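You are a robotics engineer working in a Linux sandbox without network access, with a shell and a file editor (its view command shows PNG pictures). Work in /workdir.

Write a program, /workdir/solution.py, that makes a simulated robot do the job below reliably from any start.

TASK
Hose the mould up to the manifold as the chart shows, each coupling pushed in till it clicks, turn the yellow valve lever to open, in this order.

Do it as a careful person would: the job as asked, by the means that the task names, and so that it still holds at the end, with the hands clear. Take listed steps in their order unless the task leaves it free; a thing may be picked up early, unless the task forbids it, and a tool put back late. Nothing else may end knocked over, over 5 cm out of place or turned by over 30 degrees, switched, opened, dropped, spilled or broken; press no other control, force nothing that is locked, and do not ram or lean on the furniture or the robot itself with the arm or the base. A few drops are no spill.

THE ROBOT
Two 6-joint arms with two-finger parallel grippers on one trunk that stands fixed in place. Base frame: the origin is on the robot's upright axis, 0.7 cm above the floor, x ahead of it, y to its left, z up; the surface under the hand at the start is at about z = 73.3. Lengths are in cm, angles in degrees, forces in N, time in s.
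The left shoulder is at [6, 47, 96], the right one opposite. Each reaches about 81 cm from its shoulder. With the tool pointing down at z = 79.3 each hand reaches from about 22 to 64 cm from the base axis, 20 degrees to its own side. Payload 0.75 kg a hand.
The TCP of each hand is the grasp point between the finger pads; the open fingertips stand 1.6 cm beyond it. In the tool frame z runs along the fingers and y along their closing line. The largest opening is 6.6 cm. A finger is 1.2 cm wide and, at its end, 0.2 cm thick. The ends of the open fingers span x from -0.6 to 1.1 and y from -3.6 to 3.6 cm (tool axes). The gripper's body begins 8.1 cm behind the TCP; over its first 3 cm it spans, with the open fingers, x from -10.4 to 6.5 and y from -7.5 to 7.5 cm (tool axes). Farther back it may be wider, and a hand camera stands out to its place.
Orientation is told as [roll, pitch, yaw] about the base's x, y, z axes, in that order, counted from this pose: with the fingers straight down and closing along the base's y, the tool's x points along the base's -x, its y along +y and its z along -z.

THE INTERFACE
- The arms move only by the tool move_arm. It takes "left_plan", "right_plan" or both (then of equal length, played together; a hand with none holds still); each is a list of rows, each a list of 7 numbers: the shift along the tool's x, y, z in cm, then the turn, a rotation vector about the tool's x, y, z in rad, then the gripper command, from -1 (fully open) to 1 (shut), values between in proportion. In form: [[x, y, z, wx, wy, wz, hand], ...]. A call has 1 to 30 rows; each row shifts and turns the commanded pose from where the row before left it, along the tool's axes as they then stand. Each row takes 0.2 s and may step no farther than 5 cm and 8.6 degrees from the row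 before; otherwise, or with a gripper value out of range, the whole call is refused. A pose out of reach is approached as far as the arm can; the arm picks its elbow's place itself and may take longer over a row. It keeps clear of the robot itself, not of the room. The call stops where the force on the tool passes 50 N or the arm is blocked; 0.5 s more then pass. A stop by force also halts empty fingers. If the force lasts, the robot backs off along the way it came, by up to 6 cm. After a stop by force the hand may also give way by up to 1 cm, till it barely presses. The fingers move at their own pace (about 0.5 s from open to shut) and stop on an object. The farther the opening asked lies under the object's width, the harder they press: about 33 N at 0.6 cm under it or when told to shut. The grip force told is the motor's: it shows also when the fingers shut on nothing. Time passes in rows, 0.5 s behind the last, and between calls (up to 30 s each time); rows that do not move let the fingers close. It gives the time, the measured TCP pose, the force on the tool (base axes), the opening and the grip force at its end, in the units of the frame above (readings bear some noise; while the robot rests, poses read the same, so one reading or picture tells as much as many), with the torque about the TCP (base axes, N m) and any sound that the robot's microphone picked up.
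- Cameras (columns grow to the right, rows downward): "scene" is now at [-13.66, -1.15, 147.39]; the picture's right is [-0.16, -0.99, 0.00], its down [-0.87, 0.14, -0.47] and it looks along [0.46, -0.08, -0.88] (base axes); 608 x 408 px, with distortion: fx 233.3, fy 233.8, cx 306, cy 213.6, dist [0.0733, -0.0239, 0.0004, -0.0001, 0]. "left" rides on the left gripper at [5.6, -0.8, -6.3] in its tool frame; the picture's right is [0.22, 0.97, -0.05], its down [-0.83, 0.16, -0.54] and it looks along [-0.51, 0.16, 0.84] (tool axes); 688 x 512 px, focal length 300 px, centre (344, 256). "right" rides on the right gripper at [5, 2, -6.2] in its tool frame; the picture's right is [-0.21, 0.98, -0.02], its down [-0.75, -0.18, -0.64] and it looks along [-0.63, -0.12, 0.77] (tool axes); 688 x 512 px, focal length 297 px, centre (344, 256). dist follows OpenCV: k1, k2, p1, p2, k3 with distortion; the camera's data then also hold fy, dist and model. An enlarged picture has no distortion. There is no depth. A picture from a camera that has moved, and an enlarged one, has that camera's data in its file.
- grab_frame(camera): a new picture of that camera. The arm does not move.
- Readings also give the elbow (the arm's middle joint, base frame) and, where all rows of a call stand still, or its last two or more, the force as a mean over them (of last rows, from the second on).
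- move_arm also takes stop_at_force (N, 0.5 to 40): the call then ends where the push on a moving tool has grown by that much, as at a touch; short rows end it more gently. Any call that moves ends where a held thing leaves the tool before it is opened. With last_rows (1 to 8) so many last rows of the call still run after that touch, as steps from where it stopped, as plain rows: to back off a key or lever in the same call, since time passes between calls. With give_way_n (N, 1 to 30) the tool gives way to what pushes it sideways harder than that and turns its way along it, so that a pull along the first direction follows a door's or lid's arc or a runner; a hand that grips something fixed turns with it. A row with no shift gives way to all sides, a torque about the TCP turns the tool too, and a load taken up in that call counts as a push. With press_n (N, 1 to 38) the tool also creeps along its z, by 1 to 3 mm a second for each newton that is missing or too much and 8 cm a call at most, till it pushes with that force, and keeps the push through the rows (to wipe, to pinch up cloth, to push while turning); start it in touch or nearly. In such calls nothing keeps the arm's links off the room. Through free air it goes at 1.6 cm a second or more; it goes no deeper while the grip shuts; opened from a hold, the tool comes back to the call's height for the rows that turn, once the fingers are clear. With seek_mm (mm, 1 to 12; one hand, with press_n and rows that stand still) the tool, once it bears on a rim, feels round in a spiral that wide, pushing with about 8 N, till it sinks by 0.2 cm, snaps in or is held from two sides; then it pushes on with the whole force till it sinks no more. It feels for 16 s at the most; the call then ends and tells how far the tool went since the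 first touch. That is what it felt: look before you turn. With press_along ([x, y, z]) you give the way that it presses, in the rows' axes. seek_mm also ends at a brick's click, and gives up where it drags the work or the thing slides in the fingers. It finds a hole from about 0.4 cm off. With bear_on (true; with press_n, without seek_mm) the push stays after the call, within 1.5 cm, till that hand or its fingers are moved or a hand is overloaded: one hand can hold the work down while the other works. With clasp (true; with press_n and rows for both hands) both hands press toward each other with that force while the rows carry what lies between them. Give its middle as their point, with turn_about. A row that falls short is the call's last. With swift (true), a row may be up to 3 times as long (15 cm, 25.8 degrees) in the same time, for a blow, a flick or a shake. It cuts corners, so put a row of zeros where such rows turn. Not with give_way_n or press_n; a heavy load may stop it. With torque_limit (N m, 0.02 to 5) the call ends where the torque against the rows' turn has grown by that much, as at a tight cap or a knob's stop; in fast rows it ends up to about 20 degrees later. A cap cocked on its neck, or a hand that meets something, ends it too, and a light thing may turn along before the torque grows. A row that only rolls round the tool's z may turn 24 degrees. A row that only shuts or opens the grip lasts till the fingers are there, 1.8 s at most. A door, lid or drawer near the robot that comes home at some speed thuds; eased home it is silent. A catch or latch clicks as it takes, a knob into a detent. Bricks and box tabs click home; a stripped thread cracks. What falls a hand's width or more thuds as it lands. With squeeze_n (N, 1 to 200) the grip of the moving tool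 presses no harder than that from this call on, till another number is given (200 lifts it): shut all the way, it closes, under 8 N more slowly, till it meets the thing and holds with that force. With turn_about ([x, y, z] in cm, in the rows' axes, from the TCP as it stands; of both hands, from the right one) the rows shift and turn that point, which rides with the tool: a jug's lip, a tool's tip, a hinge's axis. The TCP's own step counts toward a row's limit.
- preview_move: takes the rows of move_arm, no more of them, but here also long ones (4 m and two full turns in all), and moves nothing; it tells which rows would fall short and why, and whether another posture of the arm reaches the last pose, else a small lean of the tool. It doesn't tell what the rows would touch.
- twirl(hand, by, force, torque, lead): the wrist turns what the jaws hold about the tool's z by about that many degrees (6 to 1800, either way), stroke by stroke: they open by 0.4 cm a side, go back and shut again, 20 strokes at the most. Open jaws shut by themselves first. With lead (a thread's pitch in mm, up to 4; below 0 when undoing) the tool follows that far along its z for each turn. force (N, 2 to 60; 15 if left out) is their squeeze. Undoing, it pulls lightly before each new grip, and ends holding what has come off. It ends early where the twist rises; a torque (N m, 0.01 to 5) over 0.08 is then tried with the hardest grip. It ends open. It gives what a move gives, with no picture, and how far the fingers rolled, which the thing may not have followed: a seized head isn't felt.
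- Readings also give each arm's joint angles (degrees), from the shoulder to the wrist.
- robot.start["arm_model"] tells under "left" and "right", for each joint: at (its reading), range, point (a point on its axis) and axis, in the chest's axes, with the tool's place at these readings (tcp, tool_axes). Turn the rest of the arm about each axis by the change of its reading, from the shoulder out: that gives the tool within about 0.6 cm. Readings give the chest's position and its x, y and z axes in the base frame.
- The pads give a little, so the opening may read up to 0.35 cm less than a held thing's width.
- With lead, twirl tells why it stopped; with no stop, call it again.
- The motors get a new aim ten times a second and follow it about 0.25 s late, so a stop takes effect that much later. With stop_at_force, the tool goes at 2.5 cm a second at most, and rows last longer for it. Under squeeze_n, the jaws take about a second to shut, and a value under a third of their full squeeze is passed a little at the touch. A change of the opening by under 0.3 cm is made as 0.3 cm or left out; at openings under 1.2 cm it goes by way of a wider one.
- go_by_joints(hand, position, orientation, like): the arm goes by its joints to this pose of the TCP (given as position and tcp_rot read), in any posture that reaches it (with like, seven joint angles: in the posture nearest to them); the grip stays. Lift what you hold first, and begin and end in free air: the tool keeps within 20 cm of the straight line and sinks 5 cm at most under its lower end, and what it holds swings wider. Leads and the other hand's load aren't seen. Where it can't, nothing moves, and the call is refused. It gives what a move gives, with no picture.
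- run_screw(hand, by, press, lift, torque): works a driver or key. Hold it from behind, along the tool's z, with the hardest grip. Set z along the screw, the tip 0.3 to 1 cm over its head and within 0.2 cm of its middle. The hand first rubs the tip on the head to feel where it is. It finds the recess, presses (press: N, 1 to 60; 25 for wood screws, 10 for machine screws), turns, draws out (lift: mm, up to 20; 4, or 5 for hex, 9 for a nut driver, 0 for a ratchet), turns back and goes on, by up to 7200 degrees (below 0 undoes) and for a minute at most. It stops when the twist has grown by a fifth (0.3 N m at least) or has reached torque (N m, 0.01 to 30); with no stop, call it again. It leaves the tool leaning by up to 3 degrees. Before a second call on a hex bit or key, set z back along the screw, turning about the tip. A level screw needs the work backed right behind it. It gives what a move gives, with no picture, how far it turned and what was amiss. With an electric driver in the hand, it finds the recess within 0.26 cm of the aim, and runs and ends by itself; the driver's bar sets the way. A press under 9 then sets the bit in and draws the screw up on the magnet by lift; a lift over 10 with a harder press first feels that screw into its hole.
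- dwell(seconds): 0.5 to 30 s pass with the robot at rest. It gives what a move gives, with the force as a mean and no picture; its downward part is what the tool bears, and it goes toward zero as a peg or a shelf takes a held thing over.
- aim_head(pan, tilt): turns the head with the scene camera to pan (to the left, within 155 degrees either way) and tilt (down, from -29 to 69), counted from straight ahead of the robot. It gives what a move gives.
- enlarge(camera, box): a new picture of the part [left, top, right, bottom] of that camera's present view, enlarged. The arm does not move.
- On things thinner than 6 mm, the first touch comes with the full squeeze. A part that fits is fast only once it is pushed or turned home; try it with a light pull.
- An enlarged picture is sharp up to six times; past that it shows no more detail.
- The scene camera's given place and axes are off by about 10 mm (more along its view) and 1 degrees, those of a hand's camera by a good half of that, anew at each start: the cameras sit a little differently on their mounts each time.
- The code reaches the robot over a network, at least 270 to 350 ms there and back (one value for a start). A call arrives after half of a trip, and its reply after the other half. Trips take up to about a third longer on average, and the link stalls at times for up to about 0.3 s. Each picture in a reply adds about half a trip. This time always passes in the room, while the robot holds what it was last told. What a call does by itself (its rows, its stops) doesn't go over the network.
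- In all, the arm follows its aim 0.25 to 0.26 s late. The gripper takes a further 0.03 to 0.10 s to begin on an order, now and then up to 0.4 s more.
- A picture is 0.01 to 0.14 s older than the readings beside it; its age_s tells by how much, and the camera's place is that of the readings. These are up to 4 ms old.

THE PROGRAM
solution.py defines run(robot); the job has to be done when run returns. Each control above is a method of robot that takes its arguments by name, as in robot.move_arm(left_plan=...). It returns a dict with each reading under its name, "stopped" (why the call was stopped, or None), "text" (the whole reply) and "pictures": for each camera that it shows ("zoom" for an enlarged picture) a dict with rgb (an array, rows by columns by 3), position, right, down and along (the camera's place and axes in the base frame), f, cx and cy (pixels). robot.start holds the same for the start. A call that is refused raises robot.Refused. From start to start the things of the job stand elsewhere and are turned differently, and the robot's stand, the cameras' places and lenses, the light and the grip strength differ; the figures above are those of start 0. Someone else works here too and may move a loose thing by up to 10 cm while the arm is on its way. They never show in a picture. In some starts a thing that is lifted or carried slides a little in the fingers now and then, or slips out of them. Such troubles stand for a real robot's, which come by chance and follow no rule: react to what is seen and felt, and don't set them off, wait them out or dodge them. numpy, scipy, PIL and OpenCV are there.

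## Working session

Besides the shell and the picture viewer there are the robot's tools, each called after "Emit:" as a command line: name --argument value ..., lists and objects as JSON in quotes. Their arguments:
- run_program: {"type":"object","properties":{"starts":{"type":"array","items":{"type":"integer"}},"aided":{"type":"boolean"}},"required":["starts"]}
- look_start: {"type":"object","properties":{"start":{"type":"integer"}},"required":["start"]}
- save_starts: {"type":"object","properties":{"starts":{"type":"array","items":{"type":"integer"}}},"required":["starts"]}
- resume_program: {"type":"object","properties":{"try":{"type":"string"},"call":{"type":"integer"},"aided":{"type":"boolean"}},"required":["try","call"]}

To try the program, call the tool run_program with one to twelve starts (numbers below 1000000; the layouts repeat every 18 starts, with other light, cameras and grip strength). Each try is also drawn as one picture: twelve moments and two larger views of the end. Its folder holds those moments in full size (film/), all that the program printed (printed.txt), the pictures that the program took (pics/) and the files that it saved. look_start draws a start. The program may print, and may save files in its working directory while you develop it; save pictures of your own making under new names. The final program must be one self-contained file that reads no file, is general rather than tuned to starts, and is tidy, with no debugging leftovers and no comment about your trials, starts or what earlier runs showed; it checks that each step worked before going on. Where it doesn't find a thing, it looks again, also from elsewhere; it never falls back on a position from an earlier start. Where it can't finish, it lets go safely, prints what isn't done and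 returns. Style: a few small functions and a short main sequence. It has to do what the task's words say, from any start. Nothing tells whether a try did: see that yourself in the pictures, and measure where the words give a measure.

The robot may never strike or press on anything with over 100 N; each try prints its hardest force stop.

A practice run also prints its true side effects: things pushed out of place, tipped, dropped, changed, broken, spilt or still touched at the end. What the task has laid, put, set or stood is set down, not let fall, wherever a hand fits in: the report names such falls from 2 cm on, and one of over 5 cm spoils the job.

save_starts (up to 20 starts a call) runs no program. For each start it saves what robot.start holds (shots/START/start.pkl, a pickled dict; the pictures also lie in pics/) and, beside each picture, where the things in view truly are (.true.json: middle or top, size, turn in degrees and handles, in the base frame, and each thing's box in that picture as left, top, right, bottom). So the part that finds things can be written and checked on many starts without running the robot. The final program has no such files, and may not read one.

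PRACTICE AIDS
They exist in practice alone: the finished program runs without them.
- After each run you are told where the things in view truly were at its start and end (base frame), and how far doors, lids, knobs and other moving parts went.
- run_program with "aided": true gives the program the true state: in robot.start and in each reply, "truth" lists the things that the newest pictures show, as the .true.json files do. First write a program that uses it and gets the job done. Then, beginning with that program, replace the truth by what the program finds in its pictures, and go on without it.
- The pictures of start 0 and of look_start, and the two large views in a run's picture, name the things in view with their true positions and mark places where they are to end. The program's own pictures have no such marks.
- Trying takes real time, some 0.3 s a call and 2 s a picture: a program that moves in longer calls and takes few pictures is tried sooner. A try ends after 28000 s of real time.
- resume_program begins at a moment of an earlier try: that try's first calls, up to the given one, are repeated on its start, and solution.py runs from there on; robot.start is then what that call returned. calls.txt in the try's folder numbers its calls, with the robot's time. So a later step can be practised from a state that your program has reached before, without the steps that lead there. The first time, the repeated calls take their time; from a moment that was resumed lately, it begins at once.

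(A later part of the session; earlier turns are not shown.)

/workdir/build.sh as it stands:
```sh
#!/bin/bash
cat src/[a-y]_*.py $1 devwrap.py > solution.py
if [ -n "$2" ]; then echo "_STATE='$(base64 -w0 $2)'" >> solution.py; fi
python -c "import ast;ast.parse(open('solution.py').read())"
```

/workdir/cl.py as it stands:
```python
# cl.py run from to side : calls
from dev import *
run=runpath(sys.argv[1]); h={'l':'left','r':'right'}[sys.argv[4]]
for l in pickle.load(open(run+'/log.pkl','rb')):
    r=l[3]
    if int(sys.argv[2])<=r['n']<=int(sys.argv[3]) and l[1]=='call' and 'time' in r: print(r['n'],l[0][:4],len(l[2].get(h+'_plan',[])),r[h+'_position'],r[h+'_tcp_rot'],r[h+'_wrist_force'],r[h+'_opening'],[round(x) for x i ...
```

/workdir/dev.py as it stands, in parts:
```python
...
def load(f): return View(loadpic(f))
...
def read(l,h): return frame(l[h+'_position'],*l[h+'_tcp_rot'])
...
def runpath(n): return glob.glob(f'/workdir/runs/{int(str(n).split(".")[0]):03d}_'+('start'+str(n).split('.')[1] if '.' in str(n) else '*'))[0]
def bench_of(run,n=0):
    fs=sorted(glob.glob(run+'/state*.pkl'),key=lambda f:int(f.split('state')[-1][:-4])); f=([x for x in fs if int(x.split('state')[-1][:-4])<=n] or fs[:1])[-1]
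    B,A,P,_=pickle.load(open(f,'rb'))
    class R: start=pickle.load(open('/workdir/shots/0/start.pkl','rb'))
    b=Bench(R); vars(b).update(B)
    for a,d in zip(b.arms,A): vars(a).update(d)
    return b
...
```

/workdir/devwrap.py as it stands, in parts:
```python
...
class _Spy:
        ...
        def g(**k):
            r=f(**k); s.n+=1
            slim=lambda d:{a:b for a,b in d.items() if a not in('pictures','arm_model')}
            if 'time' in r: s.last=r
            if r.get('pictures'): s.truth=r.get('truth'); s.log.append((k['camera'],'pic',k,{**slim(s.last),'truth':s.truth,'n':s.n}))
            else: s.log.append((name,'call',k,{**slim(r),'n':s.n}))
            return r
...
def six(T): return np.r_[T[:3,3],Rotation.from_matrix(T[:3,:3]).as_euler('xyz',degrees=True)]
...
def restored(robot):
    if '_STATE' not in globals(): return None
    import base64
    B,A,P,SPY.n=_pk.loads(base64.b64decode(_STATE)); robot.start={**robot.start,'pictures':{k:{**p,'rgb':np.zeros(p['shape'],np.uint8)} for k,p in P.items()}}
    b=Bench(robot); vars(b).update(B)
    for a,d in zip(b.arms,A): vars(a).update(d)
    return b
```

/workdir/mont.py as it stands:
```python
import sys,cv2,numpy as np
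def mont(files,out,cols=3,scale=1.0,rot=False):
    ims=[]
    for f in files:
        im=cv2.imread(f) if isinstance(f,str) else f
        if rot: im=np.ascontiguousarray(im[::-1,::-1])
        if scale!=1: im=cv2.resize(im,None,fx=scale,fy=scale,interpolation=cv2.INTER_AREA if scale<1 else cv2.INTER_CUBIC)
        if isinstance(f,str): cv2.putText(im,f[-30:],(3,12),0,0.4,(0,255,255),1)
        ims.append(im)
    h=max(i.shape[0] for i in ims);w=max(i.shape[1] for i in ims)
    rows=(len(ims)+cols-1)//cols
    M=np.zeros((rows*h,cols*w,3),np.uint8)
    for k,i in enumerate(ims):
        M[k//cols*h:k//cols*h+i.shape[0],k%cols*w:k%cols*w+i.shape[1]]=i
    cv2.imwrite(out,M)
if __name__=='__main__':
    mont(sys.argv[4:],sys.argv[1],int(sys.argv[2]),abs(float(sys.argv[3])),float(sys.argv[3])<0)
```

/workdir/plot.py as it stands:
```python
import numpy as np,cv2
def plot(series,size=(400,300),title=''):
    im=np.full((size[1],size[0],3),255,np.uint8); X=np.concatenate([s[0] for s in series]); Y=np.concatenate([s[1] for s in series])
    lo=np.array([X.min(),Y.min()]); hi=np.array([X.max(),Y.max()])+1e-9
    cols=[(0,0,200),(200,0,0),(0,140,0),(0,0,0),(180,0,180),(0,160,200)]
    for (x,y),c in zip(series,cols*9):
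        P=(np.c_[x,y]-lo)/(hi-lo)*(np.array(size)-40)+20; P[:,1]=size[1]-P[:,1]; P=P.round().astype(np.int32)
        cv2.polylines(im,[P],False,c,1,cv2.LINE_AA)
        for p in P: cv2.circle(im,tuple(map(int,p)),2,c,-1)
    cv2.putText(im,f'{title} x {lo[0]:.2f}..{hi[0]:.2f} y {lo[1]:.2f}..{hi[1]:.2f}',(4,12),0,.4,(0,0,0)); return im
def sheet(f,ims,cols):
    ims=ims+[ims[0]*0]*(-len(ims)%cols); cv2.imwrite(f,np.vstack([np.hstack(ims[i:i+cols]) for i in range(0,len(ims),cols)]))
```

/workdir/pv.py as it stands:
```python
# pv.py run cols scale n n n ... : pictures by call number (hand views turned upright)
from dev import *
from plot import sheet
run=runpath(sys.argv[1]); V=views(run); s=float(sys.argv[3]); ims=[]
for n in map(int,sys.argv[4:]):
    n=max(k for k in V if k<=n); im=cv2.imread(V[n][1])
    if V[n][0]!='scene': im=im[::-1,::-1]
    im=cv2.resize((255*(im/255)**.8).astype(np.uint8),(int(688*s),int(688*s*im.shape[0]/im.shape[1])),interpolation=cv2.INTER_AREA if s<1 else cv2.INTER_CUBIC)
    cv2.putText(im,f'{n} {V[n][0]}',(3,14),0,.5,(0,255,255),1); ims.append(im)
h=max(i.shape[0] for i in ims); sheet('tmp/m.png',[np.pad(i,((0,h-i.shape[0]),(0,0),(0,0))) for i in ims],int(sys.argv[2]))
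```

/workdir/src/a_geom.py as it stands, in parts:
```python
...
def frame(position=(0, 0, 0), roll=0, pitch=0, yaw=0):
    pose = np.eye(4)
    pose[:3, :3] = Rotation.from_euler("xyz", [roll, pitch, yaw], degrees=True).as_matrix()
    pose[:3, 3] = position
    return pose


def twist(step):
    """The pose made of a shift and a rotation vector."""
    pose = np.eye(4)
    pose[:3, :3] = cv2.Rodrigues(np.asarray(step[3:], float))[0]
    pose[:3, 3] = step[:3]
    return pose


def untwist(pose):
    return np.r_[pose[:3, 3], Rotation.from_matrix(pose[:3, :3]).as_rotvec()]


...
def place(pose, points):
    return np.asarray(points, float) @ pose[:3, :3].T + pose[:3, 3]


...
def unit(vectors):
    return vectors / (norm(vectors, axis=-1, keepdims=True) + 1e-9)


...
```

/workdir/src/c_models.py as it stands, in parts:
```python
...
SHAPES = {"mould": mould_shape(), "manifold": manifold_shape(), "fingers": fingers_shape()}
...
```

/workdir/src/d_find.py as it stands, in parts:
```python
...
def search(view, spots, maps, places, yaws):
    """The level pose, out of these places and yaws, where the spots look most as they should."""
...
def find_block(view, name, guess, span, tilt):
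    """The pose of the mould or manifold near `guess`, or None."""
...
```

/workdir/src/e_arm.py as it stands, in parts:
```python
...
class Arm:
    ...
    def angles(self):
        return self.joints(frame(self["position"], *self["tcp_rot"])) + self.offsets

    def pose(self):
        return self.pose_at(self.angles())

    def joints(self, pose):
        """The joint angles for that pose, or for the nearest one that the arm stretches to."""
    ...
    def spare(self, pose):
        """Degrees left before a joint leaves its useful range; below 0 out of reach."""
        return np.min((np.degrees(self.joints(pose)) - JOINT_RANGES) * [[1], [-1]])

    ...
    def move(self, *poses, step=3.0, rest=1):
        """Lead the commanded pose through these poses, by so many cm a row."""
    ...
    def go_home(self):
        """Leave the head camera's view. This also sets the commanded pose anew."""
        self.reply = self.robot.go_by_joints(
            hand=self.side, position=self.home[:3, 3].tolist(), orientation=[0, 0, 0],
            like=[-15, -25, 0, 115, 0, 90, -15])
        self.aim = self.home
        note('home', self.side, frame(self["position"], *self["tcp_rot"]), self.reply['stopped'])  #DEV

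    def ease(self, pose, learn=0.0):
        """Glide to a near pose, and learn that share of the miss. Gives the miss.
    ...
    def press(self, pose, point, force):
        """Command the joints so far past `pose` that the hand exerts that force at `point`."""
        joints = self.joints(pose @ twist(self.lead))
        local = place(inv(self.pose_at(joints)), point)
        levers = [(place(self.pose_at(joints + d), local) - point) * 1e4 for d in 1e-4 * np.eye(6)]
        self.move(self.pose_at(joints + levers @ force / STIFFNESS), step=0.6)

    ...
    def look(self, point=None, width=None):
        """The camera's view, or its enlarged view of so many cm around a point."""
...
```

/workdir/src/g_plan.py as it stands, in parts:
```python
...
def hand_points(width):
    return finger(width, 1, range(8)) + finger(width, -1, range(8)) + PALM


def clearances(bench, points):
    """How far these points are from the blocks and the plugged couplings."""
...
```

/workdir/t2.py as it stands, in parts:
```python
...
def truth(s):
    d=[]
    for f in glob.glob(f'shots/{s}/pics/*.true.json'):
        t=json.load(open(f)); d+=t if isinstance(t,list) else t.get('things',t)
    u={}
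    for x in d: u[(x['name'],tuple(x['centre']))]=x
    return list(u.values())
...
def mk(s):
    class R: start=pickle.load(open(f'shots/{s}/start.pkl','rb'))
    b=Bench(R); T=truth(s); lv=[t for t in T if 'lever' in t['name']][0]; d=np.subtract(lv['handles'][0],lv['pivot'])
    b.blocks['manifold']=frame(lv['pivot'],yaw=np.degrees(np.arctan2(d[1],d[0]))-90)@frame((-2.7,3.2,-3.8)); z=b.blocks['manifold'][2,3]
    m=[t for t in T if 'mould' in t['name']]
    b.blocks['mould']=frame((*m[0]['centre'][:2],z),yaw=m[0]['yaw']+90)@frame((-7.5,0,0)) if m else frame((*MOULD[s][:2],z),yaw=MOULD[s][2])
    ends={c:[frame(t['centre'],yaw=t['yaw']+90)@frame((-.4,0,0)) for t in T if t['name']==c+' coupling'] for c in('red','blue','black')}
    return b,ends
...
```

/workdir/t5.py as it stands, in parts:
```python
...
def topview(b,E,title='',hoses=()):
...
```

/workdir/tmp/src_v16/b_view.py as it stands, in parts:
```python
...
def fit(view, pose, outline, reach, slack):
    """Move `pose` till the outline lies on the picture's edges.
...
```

```bash
cd /workdir && rm -f tmp/m.png && cat > t11.py <<'E'
from t5 import *
sheet('tmp/m.png',[topview(*mk(s),str(s),[t for t in truth(s) if t['name'].endswith(' hose')]) for s in (10,11,15,6,8,17)],3)
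for s in (10,11,15,6,8,17):
    b,E=mk(s); print(s,six(b.blocks['mould']),six(b.blocks['manifold']))
print([ (t['name'],{k:v for k,v in t.items() if k in('size','centre','yaw')}) for t in truth(11)])
E
python t11.py; ls runs/020_start11 runs/020_start11/film; cat runs/020_start11/printed.txt
```

```text
10 [ 59.38 -22.95  79.4    0.     0.    50.  ] [48.58  4.1  79.4   0.    0.    2.12]
11 [ 54.01 -18.61  78.8    0.     0.    43.  ] [51.54 10.75 78.8   0.    0.    1.06]
15 [ 56.93 -16.06  78.6    0.     0.    58.  ] [49.91 13.84 78.6   0.    0.   -5.29]
6 [ 59.76 -18.69  79.5    0.     0.    71.  ] [49.1  8.8 79.5  0.   0.   0. ]
8 [ 55.5   -6.86  78.8    0.     0.   -55.  ] [49.96 11.58 78.8   0.    0.    6.34]
17 [ 54.68  -9.58  79.9    0.     0.   -28.  ] [47.67  7.88 79.9   0.    0.   -6.34]
[('black hose', {'centre': [30.3, 22.7, 73.9]}), ('black coupling', {'centre': [39.9, 18.4, 74.2], 'size': [1.8, 1.8, 5.2], 'yaw': -143.0}), ('black coupling', {'centre': [35.8, 12.9, 74.2], 'size': [1.8, 1.8, 5.2], 'yaw': -126.0}), ('red hose', {'centre': [29.0, 0.3, 73.8]}), ('red coupling', {'centre': [40.1, 3.8, 74.2], 'size': [1.8, 1.8, 5.2], 'yaw': -132.0}), ('red coupling', {'centre': [39.3, -9.5, 74.2], 'size': [1.8, 1.8, 5.2], 'yaw': -86.0}), ('blue hose', {'centre': [30.1, -21.9, 73.9]}), ('blue coupling', {'centre': [40.3, -22.3, 74.2], 'size': [1.8, 1.8, 5.2], 'yaw': -141.0}), ('blue coupling', {'centre': [36.8, -34.4, 74.2], 'size': [1.8, 1.8, 5.2], 'yaw': -130.0}), ('yellow valve lever', {'centre': [54.2, 12.1, 83.3]}), ('steel mould', {'centre': [59.5, -13.5, 78.6], 'size': [26.0, 15.0, 10.6], 'yaw': -47.0})]
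runs/020_start11:
calls.txt
film
film.png
log.pkl
notes.pkl
notes.txt
pics
printed.txt
solution.py

runs/020_start11/film:
00_78s.png
01_86s.png
02_96s.png
03_102s.png
04_108s.png
05_115s.png
06_115s.png
07_121s.png
08_128s.png
09_139s.png
10_148s.png
11_151s.png
seen [ 0.03 -0.05 -0.    0.03 -0.03  0.16] 0.9493243243243243
12.690359803323432 3.344892888470447
-2.1017423798842936 0.5397655283941595
right 15 [-0.67 11.72 -0.74] [-20.    -2.46   6.3 ]
left 15 [13.55 14.01  2.29] [-9.7  31.76  7.9 ]
right 33 [-0.62 11.72 -0.74] [-32.52 -10.08   4.1 ]
left 28 [13.59 13.99  2.25] [-15.39  34.3    3.6 ]
right 41 [-0.27 12.09 -0.44] [-37.53 -12.4    6.1 ]
left 39 [14.03 13.88  2.23] [-17.68  34.92  -1.  ]
right 47 [-0.15 12.3  -0.32] [-43.86 -13.35   4.3 ]
stopped in row 4 (left hand): the arm was blocked (hand on something outside); the command
left 24 [15.05 13.91  2.36] [-1.2   7.38  6.  ]
right 57 [-0.17 12.39 -0.31] [-8.65 -3.3   2.  ]
left 40 [15.04 13.87  2.3 ] [-15.39  25.17  -8.9 ]
seen [ 0.16  0.06 -0.    0.02 -0.03 -0.8 ] 0.9695945945945946
```

View /workdir/tmp/m.png

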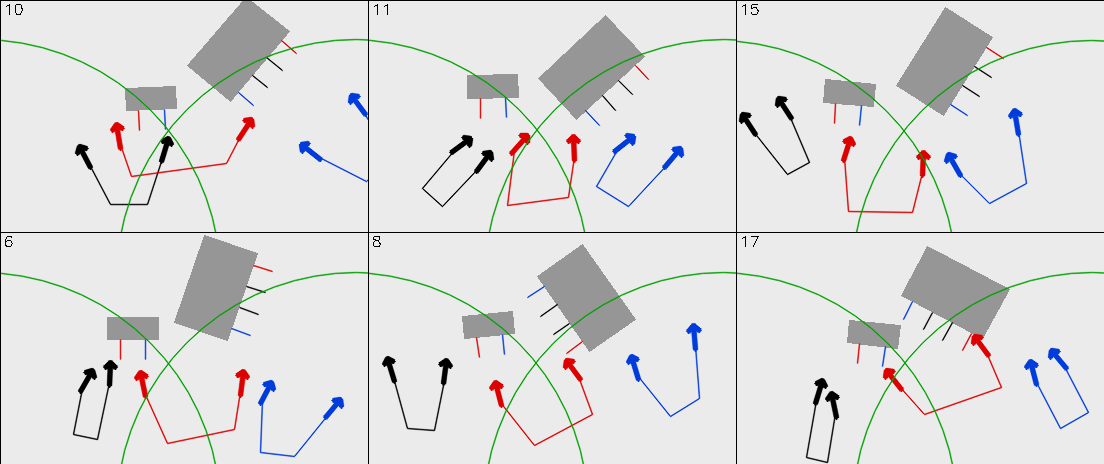

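```bash
cd /workdir && rm -f tmp/m.png && python - <<'E'
import cv2,glob,numpy as np
from plot import sheet
F=sorted(glob.glob('runs/020_start11/pics/*.png')); print(F)
ims=[cv2.imread(F[-1]),cv2.imread('runs/020_start11/film/07_121s.png')]
G=sorted(glob.glob('runs/016_start6/pics/*.png'))
import json
print([(g[-14:]) for g in G[:24]])
ims+= [cv2.imread(G[i]) for i in (10,11)]
sheet('tmp/m.png',[cv2.resize((255*(i/255)**.7).astype(np.uint8),(640,450)) for i in ims],2)
E
```

```text
['runs/020_start11/pics/060_zoom.png', 'runs/020_start11/pics/099_zoom.png']
['s/000_left.png', '/000_right.png', '/000_scene.png', 's/002_left.png', '/006_right.png', '/010_scene.png', 's/011_zoom.png', '/013_scene.png', 's/014_zoom.png', 's/017_zoom.png', 's/019_zoom.png', 's/022_zoom.png', 's/024_zoom.png', 's/030_zoom.png', 's/032_zoom.png', 's/035_zoom.png', 's/037_zoom.png', 's/040_zoom.png', 's/042_zoom.png', 's/045_zoom.png', 's/047_zoom.png', 's/051_zoom.png', 's/052_zoom.png', 's/053_zoom.png']
```

View /workdir/tmp/m.png

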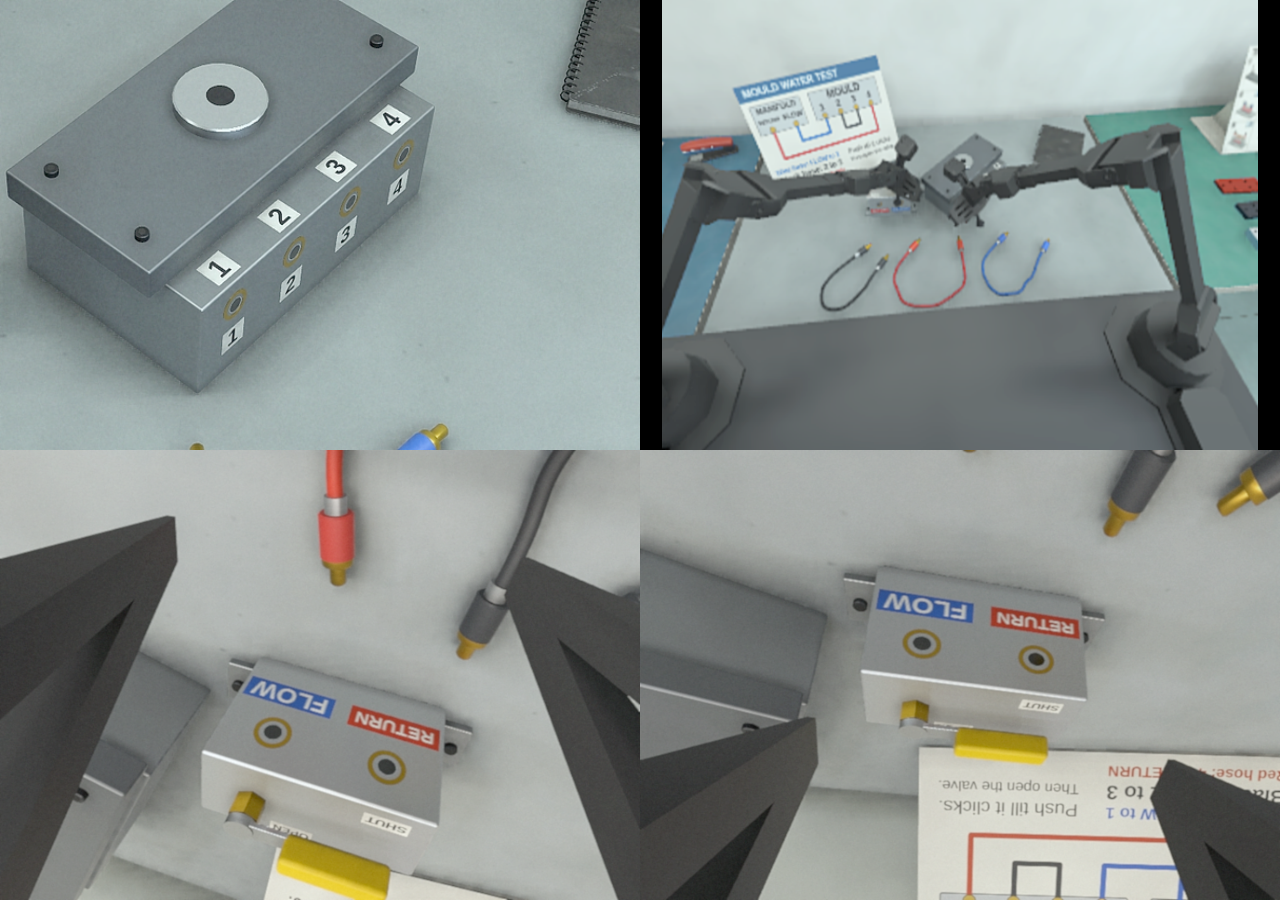

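```bash
cd /workdir && cat > m4.py <<'E'

ATTEMPTS=6
def run(robot):
    bench=restored(robot); L,R=bench.arms; M=bench.blocks['mould']
    def tr():
        v=bench.look(M[:3,3],40); p,h=fit(v,M,SHAPES['mould'].outline,1.2,(2,2,.02,.1,.1,6)); print('seen',six(inv(M)@p),h.mean())
    at={R:lambda x,z: M@frame((x,9.8,z-1.5),pitch=-25), L:lambda x,z: M@frame((7,11.5,0.3),yaw=-90)@frame((x-.8,0,z),pitch=-65)}
    way={R:M[:3,:3]@unit(np.array((.97,.1,0.2))),L:M[:3,:3]@unit(np.array((0.1,-.4,.9)))}
    for a in(R,L):
        print(a.spare(at[a](-1,0)),clearances(bench,place(at[a](-4,0),hand_points(0))).min())
        a.jaws=0; a.move(at[a](-5,15),at[a](-4,1)); a.lead=np.zeros(6); a.ease(at[a](-2.5,0),learn=1); print(a.ease(at[a](-.6,0)))
    T={a:a.pose() for a in(R,L)}; F={R:10,L:15}
    def push(a):
        a.press(T[a],T[a][:3,3],F[a]*way[a])
        print(a.side,round(F[a]),six(inv(M)@a.pose())[:3],M[:3,:3].T@a['wrist_force']); return norm(a['wrist_force'])
    try:
        for i in range(4): F[L]+=np.clip(.7*(44-push(L)),-5,12)
        bench.look(place(M,(7,12,0)),25)
        for i in range(7): F[R]+=np.clip(.7*(47-push(R)),-5,9)
    except Stopped: print(L.reply['stopped'],R.reply['stopped'])
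    tr()
    for a in(R,L):
        a.aim=a.aim if not (L.reply['stopped'] or R.reply['stopped']) else frame(a['position'],*a['tcp_rot'])
        a.move(at[a](-4,0),at[a](-5,15),step=1); a.go_home()
    tr()
E
./build.sh m4.py runs/016_start11/state46.pkl
```

```text
(no output)
```

Emit:
resume_program --try "016_start11" --call 46 --aided true

```text
start 11: the program ran to its end; ended at 135 s after 22 calls; force stops 1, the hardest at 50 N; side effects: none; picture: runs/022_start11/film.png
truly, at the start (base frame, cm): black hose middle [30.3, 22.7, 73.9]; black coupling middle [39.9, 18.4, 74.2], turned -143.0 degrees; black coupling middle [35.8, 12.9, 74.2], turned -126.0 degrees; red hose middle [29.0, 0.3, 73.8]; red coupling middle [40.1, 3.8, 74.2], turned -132.0 degrees; red coupling middle [39.3, -9.5, 74.2], turned -86.0 degrees; blue hose middle [30.1, -21.9, 73.9]; blue coupling middle [40.3, -22.3, 74.2], turned -141.0 degrees; blue coupling middle [36.8, -34.4, 74.2], turned -130.0 degrees; yellow valve lever middle [54.2, 12.1, 83.3], turned to 0.0 degrees (shut 0.0, open 90.0); steel mould middle [59.5, -13.5, 78.6], turned -47.0 degrees
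truly, at the end (base frame, cm): black hose middle [30.3, 22.7, 73.9]; black coupling middle [39.9, 18.4, 74.2], turned -143.0 degrees; black coupling middle [35.8, 12.9, 74.2], turned -126.0 degrees; red hose middle [27.9, -0.2, 73.8]; red coupling middle [38.3, 3.3, 74.2], turned -132.0 degrees; red coupling middle [39.3, -9.5, 74.2], turned -87.0 degrees; blue hose middle [30.1, -21.9, 73.9]; blue coupling middle [40.3, -22.3, 74.2], turned -141.0 degrees; blue coupling middle [36.8, -34.4, 74.2], turned -130.0 degrees; yellow valve lever middle [54.2, 12.1, 83.3], turned to 0.0 degrees (shut 0.0, open 90.0)
truly, parts that move: yellow valve lever turns from 0 (shut) to 90 (open) degrees: 0 at the start, 0 to 0 on the way, 0 at the end
11.455849631324895 3.344892888470447
[-0.29  0.   -0.14 -0.01  0.01 -0.01]
-85.85885836507777 2.001585819826836
[-0.13 -0.03 -0.03 -0.    0.    0.  ]
left 15 [ 7.4  12.85  0.18] [-0.8  34.15  0.1 ]
left 22 [ 7.9  12.81  0.16] [-1.15 35.83 -5.4 ]
left 27 [ 8.14 12.8   0.16] [-1.43 39.36 -8.5 ]
left 30 [ 8.22 12.8   0.19] [ -1.77  41.05 -10.2 ]
right 10 [-0.78 10.13 -1.84] [-26.01   1.06   3.7 ]
right 19 [-0.77 10.45 -1.8 ] [-27.22  -0.54   3.2 ]
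right 28 [-0.75 10.97 -1.8 ] [-35.73  -0.02   1.4 ]
None stopped in row 4 (right hand): the force on the tool passed its limit at 50 N (the readings are from after the stop); the commanded pose is now the measured one
seen [-0.28 -0.12 -0.    0.01  0.01  2.21] 0.12162162162162163
seen [ 0.04 -0.05 -0.    0.02 -0.03  0.11] 0.9493243243243243
```

```bash
cd /workdir && rm -f tmp/m.png && python cl.py 22.11 46 70 l; python pv.py 22.11 2 .9 58 63
```

```text
47 move 0 [27.15, 52.02, 107.66] [0.0, 0.4, 0.2] [7.1, 0.9, 3.4] 6.61 [-13, -26, 0, 112, 0, 95, -13] 
48 move 0 [27.15, 52.02, 107.66] [0.0, 0.4, 0.2] [6.4, 1.2, 3.0] 6.61 [-13, -26, 0, 112, 0, 95, -13] 
49 move 0 [27.15, 52.02, 107.66] [0.0, 0.4, 0.2] [7.2, 1.3, 3.5] 6.61 [-13, -26, 0, 112, 0, 95, -13] 
50 move 30 [48.24, -1.03, 85.57] [-3.3, -64.8, -41.0] [-6.9, 6.6, 5.1] 0.0 [50, 41, 0, 92, -164, 19, 169] 
51 move 3 [48.25, -1.4, 80.05] [-3.9, -65.1, -41.1] [-6.5, 6.9, 6.0] 0.0 [50, 49, 0, 90, -170, 25, 174] 
52 move 5 [49.33, -2.5, 79.04] [-5.0, -65.3, -40.3] [-8.4, 8.1, 5.0] 0.0 [50, 52, 0, 85, -170, 23, 175] 
53 move 6 [51.12, -4.19, 79.98] [-5.8, -66.3, -39.5] [-8.8, 11.4, 5.3] 0.0 [50, 55, 0, 78, -170, 19, 174] 
54 move 8 [51.48, -3.94, 79.99] [-6.1, -66.4, -39.0] [-23.8, 24.5, 0.1] 0.0 [49, 55, 0, 78, -170, 20, 175] 
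55 move 5 [51.87, -3.62, 79.97] [-5.8, -66.4, -38.9] [-25.2, 25.5, -5.4] 0.0 [49, 55, 0, 78, -170, 20, 175] 
56 move 4 [52.05, -3.46, 79.97] [-5.8, -66.5, -38.5] [-27.8, 27.9, -8.5] 0.0 [49, 55, 0, 78, -170, 20, 174] 
57 move 3 [52.11, -3.41, 80.0] [-6.1, -66.5, -38.1] [-29.2, 28.9, -10.2] 0.0 [49, 55, 0, 78, -170, 20, 174] 
59 move 0 [52.13, -3.39, 80.01] [-6.1, -66.5, -38.1] [-28.6, 29.4, -9.0] 0.0 [49, 55, 0, 78, -169, 20, 174] 
60 move 0 [52.14, -3.38, 80.01] [-6.1, -66.5, -38.1] [-28.8, 29.0, -8.5] 0.0 [49, 55, 0, 78, -169, 20, 174] 
61 move 0 [52.14, -3.38, 80.01] [-6.1, -66.5, -38.1] [-28.6, 29.5, -9.3] 0.0 [48, 55, 0, 78, -169, 20, 174] 
62 move 0 [51.96, -3.46, 79.88] [-5.9, -66.0, -38.4] [-4.9, 4.4, 2.0] 0.0 [49, 55, 0, 78, -169, 19, 174] stopped in row 4 (right hand): the force on the tool passed 
64 move 0 [51.95, -3.47, 79.87] [-5.9, -66.0, -38.4] [-5.5, 5.9, 2.1] 0.0 [49, 55, 0, 78, -169, 19, 174] 
65 go_b 0 [51.95, -3.47, 79.87] [-6.0, -66.0, -38.4] [-6.4, 5.4, 2.8] 0.0 [49, 55, 0, 78, -169, 19, 174] 
66 move 28 [45.81, -0.36, 86.23] [-2.8, -55.4, -43.2] [1.0, -1.7, -7.5] 0.0 [51, 36, 0, 94, -144, 6, 148] 
67 go_b 0 [27.23, 52.07, 107.72] [0.2, 0.7, 0.2] [8.0, 0.4, 2.8] 0.0 [-13, -26, 0, 112, 0, 95, -13] 
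```

View /workdir/tmp/m.png

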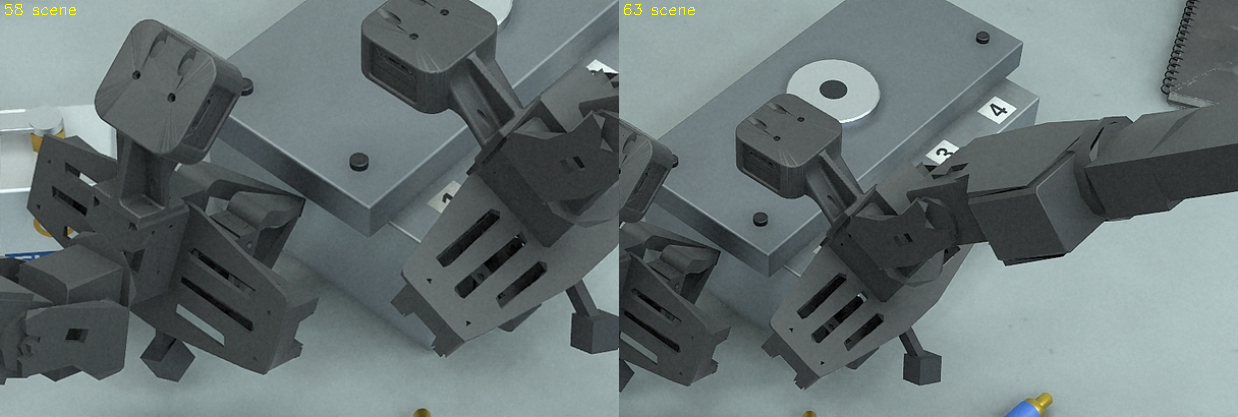

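```bash
cd /workdir && cat > m4.py <<'E'

ATTEMPTS=6
def run(robot):
    bench=restored(robot); L,R=bench.arms; M=bench.blocks['mould']; Q=M[:3,:3]
    def tr():
        v=bench.look(M[:3,3],40); p,h=fit(v,M,SHAPES['mould'].outline,1.2,(2,2,.02,.1,.1,6)); print('seen',six(inv(M)@p),h.mean())
    at={R:lambda x,z: M@frame((x,9.8,z-1.5),pitch=-25), L:lambda x,z: M@frame((8,11.5,1.2),yaw=-90)@frame((x-.8,0,z),pitch=-68)}
    for a in(R,L):
        a.jaws=0; a.move(at[a](-5,15),at[a](-5,1)); a.lead=np.zeros(6); a.ease(at[a](-3.5,0),learn=1); print(a.ease(at[a](-1,0))); a.lead*=0
    T={a:a.pose() for a in(R,L)}; F={R:np.zeros(3),L:np.zeros(3)}
    def push(a,want):
        F[a]+=np.clip(.6*(want+Q.T@a['wrist_force']),-10,10)
        a.press(T[a],T[a][:3,3],Q@F[a])
        print(a.side,F[a].round(),six(inv(M)@a.pose())[:3],-Q.T@a['wrist_force'])
    try:
        F[L]+=(0,-15,10)
        for i in range(8): push(L,np.array((0,-20,42)))
        bench.look(place(M,(7,12,0)),25)
        F[R]+=(10,0,0)
        for i in range(9): push(R,np.array((45,3,12)))
    except Stopped: print(L.reply['stopped'],R.reply['stopped'])
    for a in(R,L):
        a.aim=a.aim if not (L.reply['stopped'] or R.reply['stopped']) else frame(a['position'],*a['tcp_rot'])
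        a.move(at[a](-4,0),at[a](-5,15),step=1); a.move(at[a](-10,20)@frame(pitch=45)); a.go_home()
    tr()
E
./build.sh m4.py runs/016_start11/state46.pkl
```

```text
(no output)
```

Emit:
resume_program --try "016_start11" --call 46

```text
start 11: the program crashed; ended at 157 s after 15 calls; force stops 0; side effects: wt mould is still touched; picture: runs/023_start11/film.png
truly, at the start (base frame, cm): black hose middle [30.3, 22.7, 73.9]; black coupling middle [39.9, 18.4, 74.2], turned -143.0 degrees; black coupling middle [35.8, 12.9, 74.2], turned -126.0 degrees; red hose middle [29.0, 0.3, 73.8]; red coupling middle [40.1, 3.8, 74.2], turned -132.0 degrees; red coupling middle [39.3, -9.5, 74.2], turned -86.0 degrees; blue hose middle [30.1, -21.9, 73.9]; blue coupling middle [40.3, -22.3, 74.2], turned -141.0 degrees; blue coupling middle [36.8, -34.4, 74.2], turned -130.0 degrees; yellow valve lever middle [54.2, 12.1, 83.3], turned to 0.0 degrees (shut 0.0, open 90.0); steel mould middle [59.5, -13.5, 78.6], turned -47.0 degrees
truly, at the end (base frame, cm): black hose middle [30.3, 22.7, 73.9]; black coupling middle [39.9, 18.4, 74.2], turned -143.0 degrees; black coupling middle [35.9, 13.0, 74.2], turned -123.0 degrees; red hose middle [31.2, 1.5, 73.8]; red coupling middle [45.7, 11.5, 74.2], turned -85.0 degrees; red coupling middle [39.3, -9.6, 74.2], turned -89.0 degrees; blue hose middle [30.1, -21.9, 73.9]; blue coupling middle [40.3, -22.3, 74.2], turned -141.0 degrees; blue coupling middle [36.8, -34.4, 74.2], turned -130.0 degrees; yellow valve lever middle [54.2, 12.1, 83.3], turned to 0.0 degrees (shut 0.0, open 90.0); steel mould middle [59.5, -13.5, 78.6], turned -47.0 degrees; hose chart middle [76.6, 29.9, 86.4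], turned -68.0 degrees
truly, parts that move: yellow valve lever turns from 0 (shut) to 90 (open) degrees: 0 at the start, 0 to 0 on the way, 0 at the end
[-0.01  0.08 -0.16  0.    0.   -0.  ]
Traceback (most recent call last):
  File "solution.py", line 1395, in run
    try: _run(SPY)
         ~~~~^^^^^
  File "solution.py", line 1359, in run
    a.jaws=0; a.move(at[a](-5,15),at[a](-5,1)); a.lead=np.zeros(6); a.ease(at[a](-3.5,0),learn=1); print(a.ease(at[a](-1,0))); a.lead*=0
                                                                                                         ~~~~~~^^^^^^^^^^^^^
  File "solution.py", line 630, in ease
    self.move(pose @ twist(self.lead), step=0.6)
    ~~~~~~~~~^^^^^^^^^^^^^^^^^^^^^^^^^^^^^^^^^^^
  File "solution.py", line 615, in move
    raise Stopped(f"the {self.side} arm was stopped")
<run_path>.Stopped: the left arm was stopped
```

```bash
cd /workdir && python cl.py 23.11 49 70 l; python - <<'E'
import pickle
s=pickle.load(open('/workdir/shots/0/start.pkl','rb')); m=s['arm_model']['left']; print(m['range'], m['point'], m['tcp'])
for l in pickle.load(open('/workdir/runs/023_start11/log.pkl','rb')):
    if l[3].get('stopped'): print(l[3]['text'][:600])
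E
```

```text
49 move 0 [27.15, 52.02, 107.66] [0.0, 0.4, 0.2] [7.2, 1.3, 3.5] 6.61 [-13, -26, 0, 112, 0, 95, -13] 
50 move 30 [48.48, -0.0, 92.08] [-5.2, -68.0, -40.0] [-7.3, 6.4, 3.7] 0.0 [49, 33, 0, 95, -169, 16, 173] 
51 move 5 [48.48, 0.29, 81.1] [-3.0, -67.9, -41.2] [-5.8, 6.8, 6.0] 0.0 [49, 47, 0, 94, -171, 30, 175] 
52 move 5 [49.54, -0.99, 80.04] [-3.6, -68.3, -40.7] [-7.4, 8.3, 4.9] 0.0 [49, 51, 0, 89, -171, 28, 175] 
53 move 30 [49.62, -1.36, 80.13] [59.0, -45.1, -113.2] [-6.7, 8.0, 5.2] 0.0 [49, 51, 0, 88, -175, 28, 136] 
54 move 30 [49.92, -1.6, 80.24] [68.7, -5.5, -134.2] [-2.0, 4.0, 4.0] 0.0 [48, 51, 0, 87, -176, 28, 93] 
55 move 30 [50.23, -1.88, 80.45] [64.5, 34.2, -151.2] [-5.5, 5.5, 5.2] 0.0 [48, 52, 0, 86, -175, 27, 50] 
56 move 30 [50.45, -2.31, 80.65] [24.5, 67.0, 160.1] [-5.5, 5.7, 5.7] 0.0 [49, 52, 0, 85, -175, 26, 6] 
57 move 30 [50.67, -2.49, 80.78] [-55.7, 51.5, 72.0] [-5.7, 7.4, 6.0] 0.0 [49, 52, 0, 84, -175, 26, -37] 
58 move 30 [50.93, -2.81, 80.85] [-68.8, 13.0, 48.7] [-6.9, 6.2, 4.9] 0.0 [49, 53, 0, 83, -175, 25, -80] 
59 move 30 [51.13, -3.18, 81.13] [-67.1, -27.6, 32.3] [-5.8, 7.8, 5.3] 0.0 [49, 53, 0, 82, -176, 25, -123] 
60 move 30 [51.37, -3.33, 81.11] [-39.3, -63.6, -4.1] [-7.7, 8.0, 4.7] 0.0 [48, 54, 0, 81, -176, 24, -166] 
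61 move 10 [51.51, -3.36, 81.08] [-24.3, -67.9, -20.4] [-8.2, 9.3, 6.1] 0.0 [48, 54, 0, 81, -175, 24, -174] 
[[-175.0, 175.0], [-104.0, 70.0], [0.0, 0.0], [2.0, 178.0], [-175.0, 175.0], [-105.0, 126.0], [-175.0, 175.0]] [[6.0, 47.0, -4.8], [6.0, 47.0, 0.0], [6.0, 47.0, 0.0], [13.25, 34.06, 26.75], [22.98, 16.69, 28.64], [27.84, 8.01, 29.58], [27.75, 8.19, 19.11]] [27.67, 8.36, 9.61]
```

```bash
cd /workdir && cat > t12.py <<'E'
import numpy as np
from numpy.linalg import norm
C=np.array([(0,-11.5),(0,11.5),(14,-11.5),(14,11.5)])
G=np.stack(np.meshgrid(np.arange(-20,35,.5),np.arange(-40,30,.5)),-1).reshape(-1,2)
D=norm(G[:,None]-C,axis=2)
def need(pushes,muW,mu):
    """scale of pushes at which it turns clockwise"""
    s=1
    for _ in range(30):
        W=muW/mu; Fz=W; Mx=0; My=W*.5
        for p,f in pushes:
            p=np.array(p)-(7,0,-5.5); f=s*np.array(f); Fz-=f[2]; Mx+=-p[1]*f[2]+p[2]*f[1]; My+=-p[0]*f[2]+p[2]*f[0]
        N=Fz/4+Mx*C[:,1]/(4*11.5**2)+My*(C[:,0]-7)/(4*49)
        T=sum((p[1]-G[:,1])*f[0]-(p[0]-G[:,0])*f[1] for p,f in pushes)
        r=np.where(T>0,mu*D@N/np.maximum(T,1e-9),9e9); s=.5*s+.5*r.min()
    return round(s,2),G[r.argmin()]
if __name__=='__main__':
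  for mu in(.4,.7,1):
    s,c=need([((0,11,-1.5),(35,14,0)),((13.5,13,2.5),(15,-25,-3))],85,mu); print('mu',mu,'calib',s,c); muW=85/s
    for p in((0,10.3,-2),(2.8,12,3.3),(0,8.4,0)):
        print('  ',p,*[f'{az},{el}:{need([(p,(np.cos(np.radians(az))*np.cos(np.radians(el)),np.sin(np.radians(az))*np.cos(np.radians(el)),np.sin(np.radians(el))))],muW,mu)[0]:.0f}' for az,el in((-20,0),(-10,0),(0,0),(20,0),(0,10),(0,20),(10,20),(0,30))])
E
python t12.py
```

```text
mu 0.4 calib 0.92 [  9.  -12.5]
   (0, 10.3, -2) -20,0:73 -10,0:68 0,0:63 20,0:56 0,10:59 0,20:57 10,20:54 0,30:57
   (2.8, 12, 3.3) -20,0:65 -10,0:60 0,0:56 20,0:53 0,10:53 0,20:52 10,20:50 0,30:52
   (0, 8.4, 0) -20,0:79 -10,0:73 0,0:68 20,0:60 0,10:63 0,20:61 10,20:57 0,30:61
mu 0.7 calib 0.89 [ 13.5 -11.5]
   (0, 10.3, -2) -20,0:76 -10,0:70 0,0:64 20,0:57 0,10:56 0,20:52 10,20:49 0,30:50
   (2.8, 12, 3.3) -20,0:63 -10,0:58 0,0:54 20,0:53 0,10:49 0,20:46 10,20:45 0,30:45
   (0, 8.4, 0) -20,0:81 -10,0:74 0,0:67 20,0:60 0,10:59 0,20:54 10,20:52 0,30:52
mu 1 calib 0.86 [ 14.  -11.5]
   (0, 10.3, -2) -20,0:78 -10,0:71 0,0:64 20,0:59 0,10:54 0,20:48 10,20:46 0,30:44
   (2.8, 12, 3.3) -20,0:60 -10,0:55 0,0:53 20,0:54 0,10:46 0,20:42 10,20:42 0,30:39
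   (0, 8.4, 0) -20,0:81 -10,0:72 0,0:66 20,0:61 0,10:56 0,20:50 10,20:48 0,30:46
```

```bash
cd /workdir && cat > m4.py <<'E'

ATTEMPTS=6
def run(robot):
    bench=restored(robot); L,R=bench.arms; M=bench.blocks['mould']; Q=M[:3,:3]; a=R
    def tr():
        v=bench.look(M[:3,3],45); p=find_block(v,'mould',M@frame((1,0,0),yaw=-5),3,1); print('seen',p is not None and six(inv(M)@p))
    NAIL=(0.05,0,-1.4)
    at=lambda p,t: M@frame(p,pitch=-t)@frame(np.negative(NAIL))
    a.jaws=0; a.move(at((-4,9.8,14),15),at((-4,9.8,0),15)); a.lead=np.zeros(6); a.ease(at((-2.5,9.8,-1),15),learn=1); print(a.ease(at((-.3,9.8,-1),15))); a.lead*=0
    way=unit(np.array((1,0,.3))); F=np.zeros(3); t=15
    try:
        for i in range(22):
            got=-Q.T@a['wrist_force']; nail=place(inv(M)@a.pose(),NAIL)
            print(t,F.round(),nail,round(six(inv(M)@a.pose())[4],1),got,round(norm(got)),a['joint angles'][1::2])
            F+=np.clip(.5*(45*way-got),-8,8)
            if norm(got)>38: t+=2
            T=at((nail[0],9.8,-1),t)
            if t>45: break
            a.press(T,place(T,NAIL),Q@F)
    except Stopped: print(a.reply['stopped'])
    a.move(at((-4,9.8,-1),25),at((-5,9.8,15),25),step=1.5); a.go_home()
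    tr()
E
./build.sh m4.py runs/016_start11/state46.pkl
```

```text
(no output)
```

Emit:
resume_program --try "016_start11" --call 46

```text
start 11: the program ran to its end; ended at 109 s after 14 calls; force stops 0; side effects: none; picture: runs/024_start11/film.png
truly, at the start (base frame, cm): black hose middle [30.3, 22.7, 73.9]; black coupling middle [39.9, 18.4, 74.2], turned -143.0 degrees; black coupling middle [35.8, 12.9, 74.2], turned -126.0 degrees; red hose middle [29.0, 0.3, 73.8]; red coupling middle [40.1, 3.8, 74.2], turned -132.0 degrees; red coupling middle [39.3, -9.5, 74.2], turned -86.0 degrees; blue hose middle [30.1, -21.9, 73.9]; blue coupling middle [40.3, -22.3, 74.2], turned -141.0 degrees; blue coupling middle [36.8, -34.4, 74.2], turned -130.0 degrees; yellow valve lever middle [54.2, 12.1, 83.3], turned to 0.0 degrees (shut 0.0, open 90.0); steel mould middle [59.5, -13.5, 78.6], turned -47.0 degrees
truly, at the end (base frame, cm): black hose middle [30.3, 22.7, 73.9]; black coupling middle [39.9, 18.4, 74.2], turned -143.0 degrees; black coupling middle [35.8, 12.9, 74.2], turned -126.0 degrees; red hose middle [29.0, 0.3, 73.8]; red coupling middle [40.1, 3.8, 74.2], turned -132.0 degrees; red coupling middle [39.3, -9.5, 74.2], turned -86.0 degrees; blue hose middle [30.1, -21.9, 73.9]; blue coupling middle [40.3, -22.3, 74.2], turned -141.0 degrees; blue coupling middle [36.8, -34.4, 74.2], turned -130.0 degrees; yellow valve lever middle [54.2, 12.1, 83.3], turned to 0.0 degrees (shut 0.0, open 90.0)
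truly, parts that move: yellow valve lever turns from 0 (shut) to 90 (open) degrees: 0 at the start, 0 to 0 on the way, 0 at the end
[-0.12 -0.13 -0.12 -0.    0.   -0.  ]
15 [0. 0. 0.] [-0.38  9.66 -1.14] -15.0 [14.98 -1.34 -4.2 ] 16 [39.0, 85.5, 39.8]
15 [8. 1. 8.] [-0.37  9.66 -1.12] -14.9 [10.23  0.74  2.3 ] 11 [39.0, 85.3, 40.0]
15 [16.  0. 13.] [-0.35  9.66 -1.11] -15.0 [12.43  0.61  3.8 ] 13 [39.0, 85.3, 40.0]
15 [24. -0. 18.] [-0.35  9.66 -1.1 ] -15.0 [24.32  0.5   9.7 ] 26 [39.0, 85.3, 40.0]
15 [32. -0. 19.] [-0.35  9.66 -1.09] -15.0 [38.45 -0.59 13.2 ] 41 [39.0, 85.4, 40.0]
17 [34.  0. 19.] [-0.19  9.64 -1.15] -16.6 [22.11  0.91  5.9 ] 23 [38.5, 86.7, 37.6]
17 [42. -0. 23.] [-0.19  9.64 -1.14] -16.6 [29.49  0.49  8.6 ] 31 [38.5, 86.7, 37.5]
17 [49. -1. 25.] [-0.19  9.63 -1.14] -16.6 [46.24  0.91  9.2 ] 47 [38.5, 86.7, 37.5]
stopped in row 3 (right hand): the arm was blocked (hand on something outside); the commanded pose is now the measured one
seen [ 0.1  -0.16 -0.14 -0.09 -0.12  0.1 ]
```

```bash
cd /workdir && cat > t13.py <<'E'
from dev import *
import re
np.set_printoptions(precision=1)
for k in sys.argv[1:]:
    run=runpath(k); b=bench_of(runpath('16.11'),46); aim={a.side:a.home for a in b.arms}; best={}
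    for l in pickle.load(open(run+'/log.pkl','rb')):
        r=l[3]
        if l[0]=='go_by_joints': aim[l[2]['hand']]=frame(l[2]['position'],*l[2]['orientation'])
        if l[0]!='move_arm': continue
        for a in b.arms:
            rows=l[2].get(a.side+'_plan')
            if not rows: continue
            n=int(re.search(r'row (\d+)',r['stopped'])[1]) if r['stopped'] else len(rows)
            for row in rows[:n]: aim[a.side]=aim[a.side]@twist(np.array(row[:6])*np.tile([-1,1,-1],2))
            P=read(r,a.side); off=(aim[a.side]-P)[:3,3]; dj=np.degrees(a.joints(aim[a.side])-a.joints(P))
            line=f"{k} {r['n']} {a.side[0]} off {off} {norm(off):.1f} ang {np.degrees(norm(untwist(inv(P)@aim[a.side])[3:])):.1f} dj {dj} F {r[a.side+'_wrist_force']} rows {n}/{len(rows)} step {norm(rows[0][:3]):.2f}"
            if r['stopped']: print('  ok ',best.get(a.side,(0,''))[1]); print('STOP',line,r['stopped'][28:50]); best={}
            elif norm(off)>best.get(a.side,(0,))[0]: best[a.side]=norm(off),line
        if r['stopped']: aim={a.side:read(r,a.side) for a in b.arms}
E
python t13.py 17 18 19 20 22 24
```

```text
  ok  17 55 r off [2.1 2.6 4.3] 5.5 ang 7.7 dj [ 1.2 -1.8 -3.5  4.6  2.4 -4.2] F [-32.5, -28.6, 2.8] rows 3/3 step 0.40
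STOP 17 56 r off [2.3 3.1 5.1] 6.4 ang 8.9 dj [ 1.3 -2.1 -4.1  3.9  2.7 -3.4] F [-0.7, -0.1, 1.2] rows 3/3 step 0.41 ): the force on the to
  ok  18 51 r off [2.1 2.3 4. ] 5.1 ang 7.7 dj [ 0.5 -2.1 -2.5 -0.4 -3.1  0.5] F [-22.4, -21.6, 4.3] rows 7/7 step 0.59
STOP 18 52 r off [3.  3.3 5.7] 7.2 ang 11.0 dj [ 0.8 -2.7 -3.8 -0.6 -4.5  1. ] F [1.7, 1.4, -0.6] rows 3/3 step 2.12 ): the force on the to
  ok  18 55 r off [3.3 3.9 6.6] 8.3 ang 12.5 dj [ 0.9 -3.  -4.6  0.1 -4.9  0.1] F [-35.8, -34.1, -3.1] rows 3/3 step 3.30
STOP 18 58 r off [3.7 4.4 7.4] 9.4 ang 14.3 dj [ 1.  -3.3 -5.1  0.4 -5.9 -0.1] F [1.3, 2.2, -0.4] rows 4/4 step 2.12 ): the force on the to
  ok  18 60 r off [2.1 2.4 3.9] 5.0 ang 7.7 dj [ 0.5 -2.1 -2.5  0.3 -3.2 -0.2] F [-18.9, -19.7, -3.4] rows 7/7 step 0.59
STOP 18 61 r off [4.  4.8 8.2] 10.3 ang 15.7 dj [ 1.1 -3.6 -5.6  0.4 -6.5 -0.3] F [1.4, 1.6, -1.8] rows 4/4 step 2.60 ): the force on the to
  ok  20 65 l off [6.8 5.1 4.9] 9.8 ang 9.7 dj [ 6.7 -2.1 -2.5 -1.4 -2.3  2.1] F [-34.1, 9.9, -3.2] rows 3/3 step 0.51
STOP 20 67 l off [7.8 6.  5.4] 11.2 ang 11.0 dj [ 7.8 -2.1 -3.2  0.7 -2.4  0.2] F [-5.9, 4.6, 6.0] rows 4/4 step 0.49 : the arm was blocked 
  ok  22 61 r off [2.2 2.6 4. ] 5.2 ang 7.5 dj [ 0.5 -1.9 -3.1  0.1 -2.5 -0.1] F [-26.2, -24.3, 1.4] rows 4/4 step 0.48
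STOP 22 62 r off [2.9 2.7 4.9] 6.3 ang 9.2 dj [ 0.  -2.3 -3.6  0.7 -3.2 -1.3] F [1.3, 3.4, 0.7] rows 4/4 step 0.42 ): the force on the to
  ok  24 56 r off [3.6 3.9 8. ] 9.6 ang 14.2 dj [ 0.7 -4.6 -4.6  0.2 -5.   0.4] F [-33.3, -32.1, -9.2] rows 3/3 step 0.57
STOP 24 57 r off [3.8 3.7 8.2] 9.8 ang 15.9 dj [ 0.5 -5.4 -3.   0.2 -7.6  0.4] F [-4.4, -4.1, -0.4] rows 3/3 step 0.18 ): the arm was blocked
```

```bash
cd /workdir && cat > m4.py <<'E'

ATTEMPTS=6
def run(robot):
    bench=restored(robot); L,R=bench.arms; M=bench.blocks['mould']; Q=M[:3,:3]; a=R
    def tr():
        v=bench.look(M[:3,3],45); p=find_block(v,'mould',M@frame((1,0,0),yaw=-5),3,1); print('seen',p is not None and six(inv(M)@p))
    NAIL=(0.05,0,-1.4); Y,Z=11.8,3.5
    at=lambda p,t: M@frame(p,pitch=-t)@frame(np.negative(NAIL))
    t=22; a.jaws=0; a.move(at((-1,Y,14),t),at((-1,Y,Z+1),t)); a.lead=np.zeros(6); a.ease(at((.5,Y,Z),t),learn=1); print(a.ease(at((2.5,Y,Z),t))); a.lead*=0
    way=unit(np.array((1,0,.1))); F=15
    try:
        for i in range(30):
            got=-Q.T@a['wrist_force']; nail=place(inv(M)@a.pose(),NAIL)
            print(t,round(F),nail,round(six(inv(M)@a.pose())[4],1),got.round(),round(norm(got)),np.degrees(a.joints(a.aim)+a.offsets-a.angles())[[1,2,4]])
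            F+=np.clip(.4*(45-norm(got)),-6,6)
            if i>2: t+=1
            T=at((nail[0],Y,Z),t)
            if t>45: break
            a.press(T,place(T,NAIL),Q@way*F)
    except Stopped: print(a.reply['stopped'])
    a.move(at((-1,Y,Z+1),25),at((-2,Y,15),25),step=1.5); a.go_home()
    tr()
E
./build.sh m4.py runs/016_start11/state46.pkl
```

```text
(no output)
```

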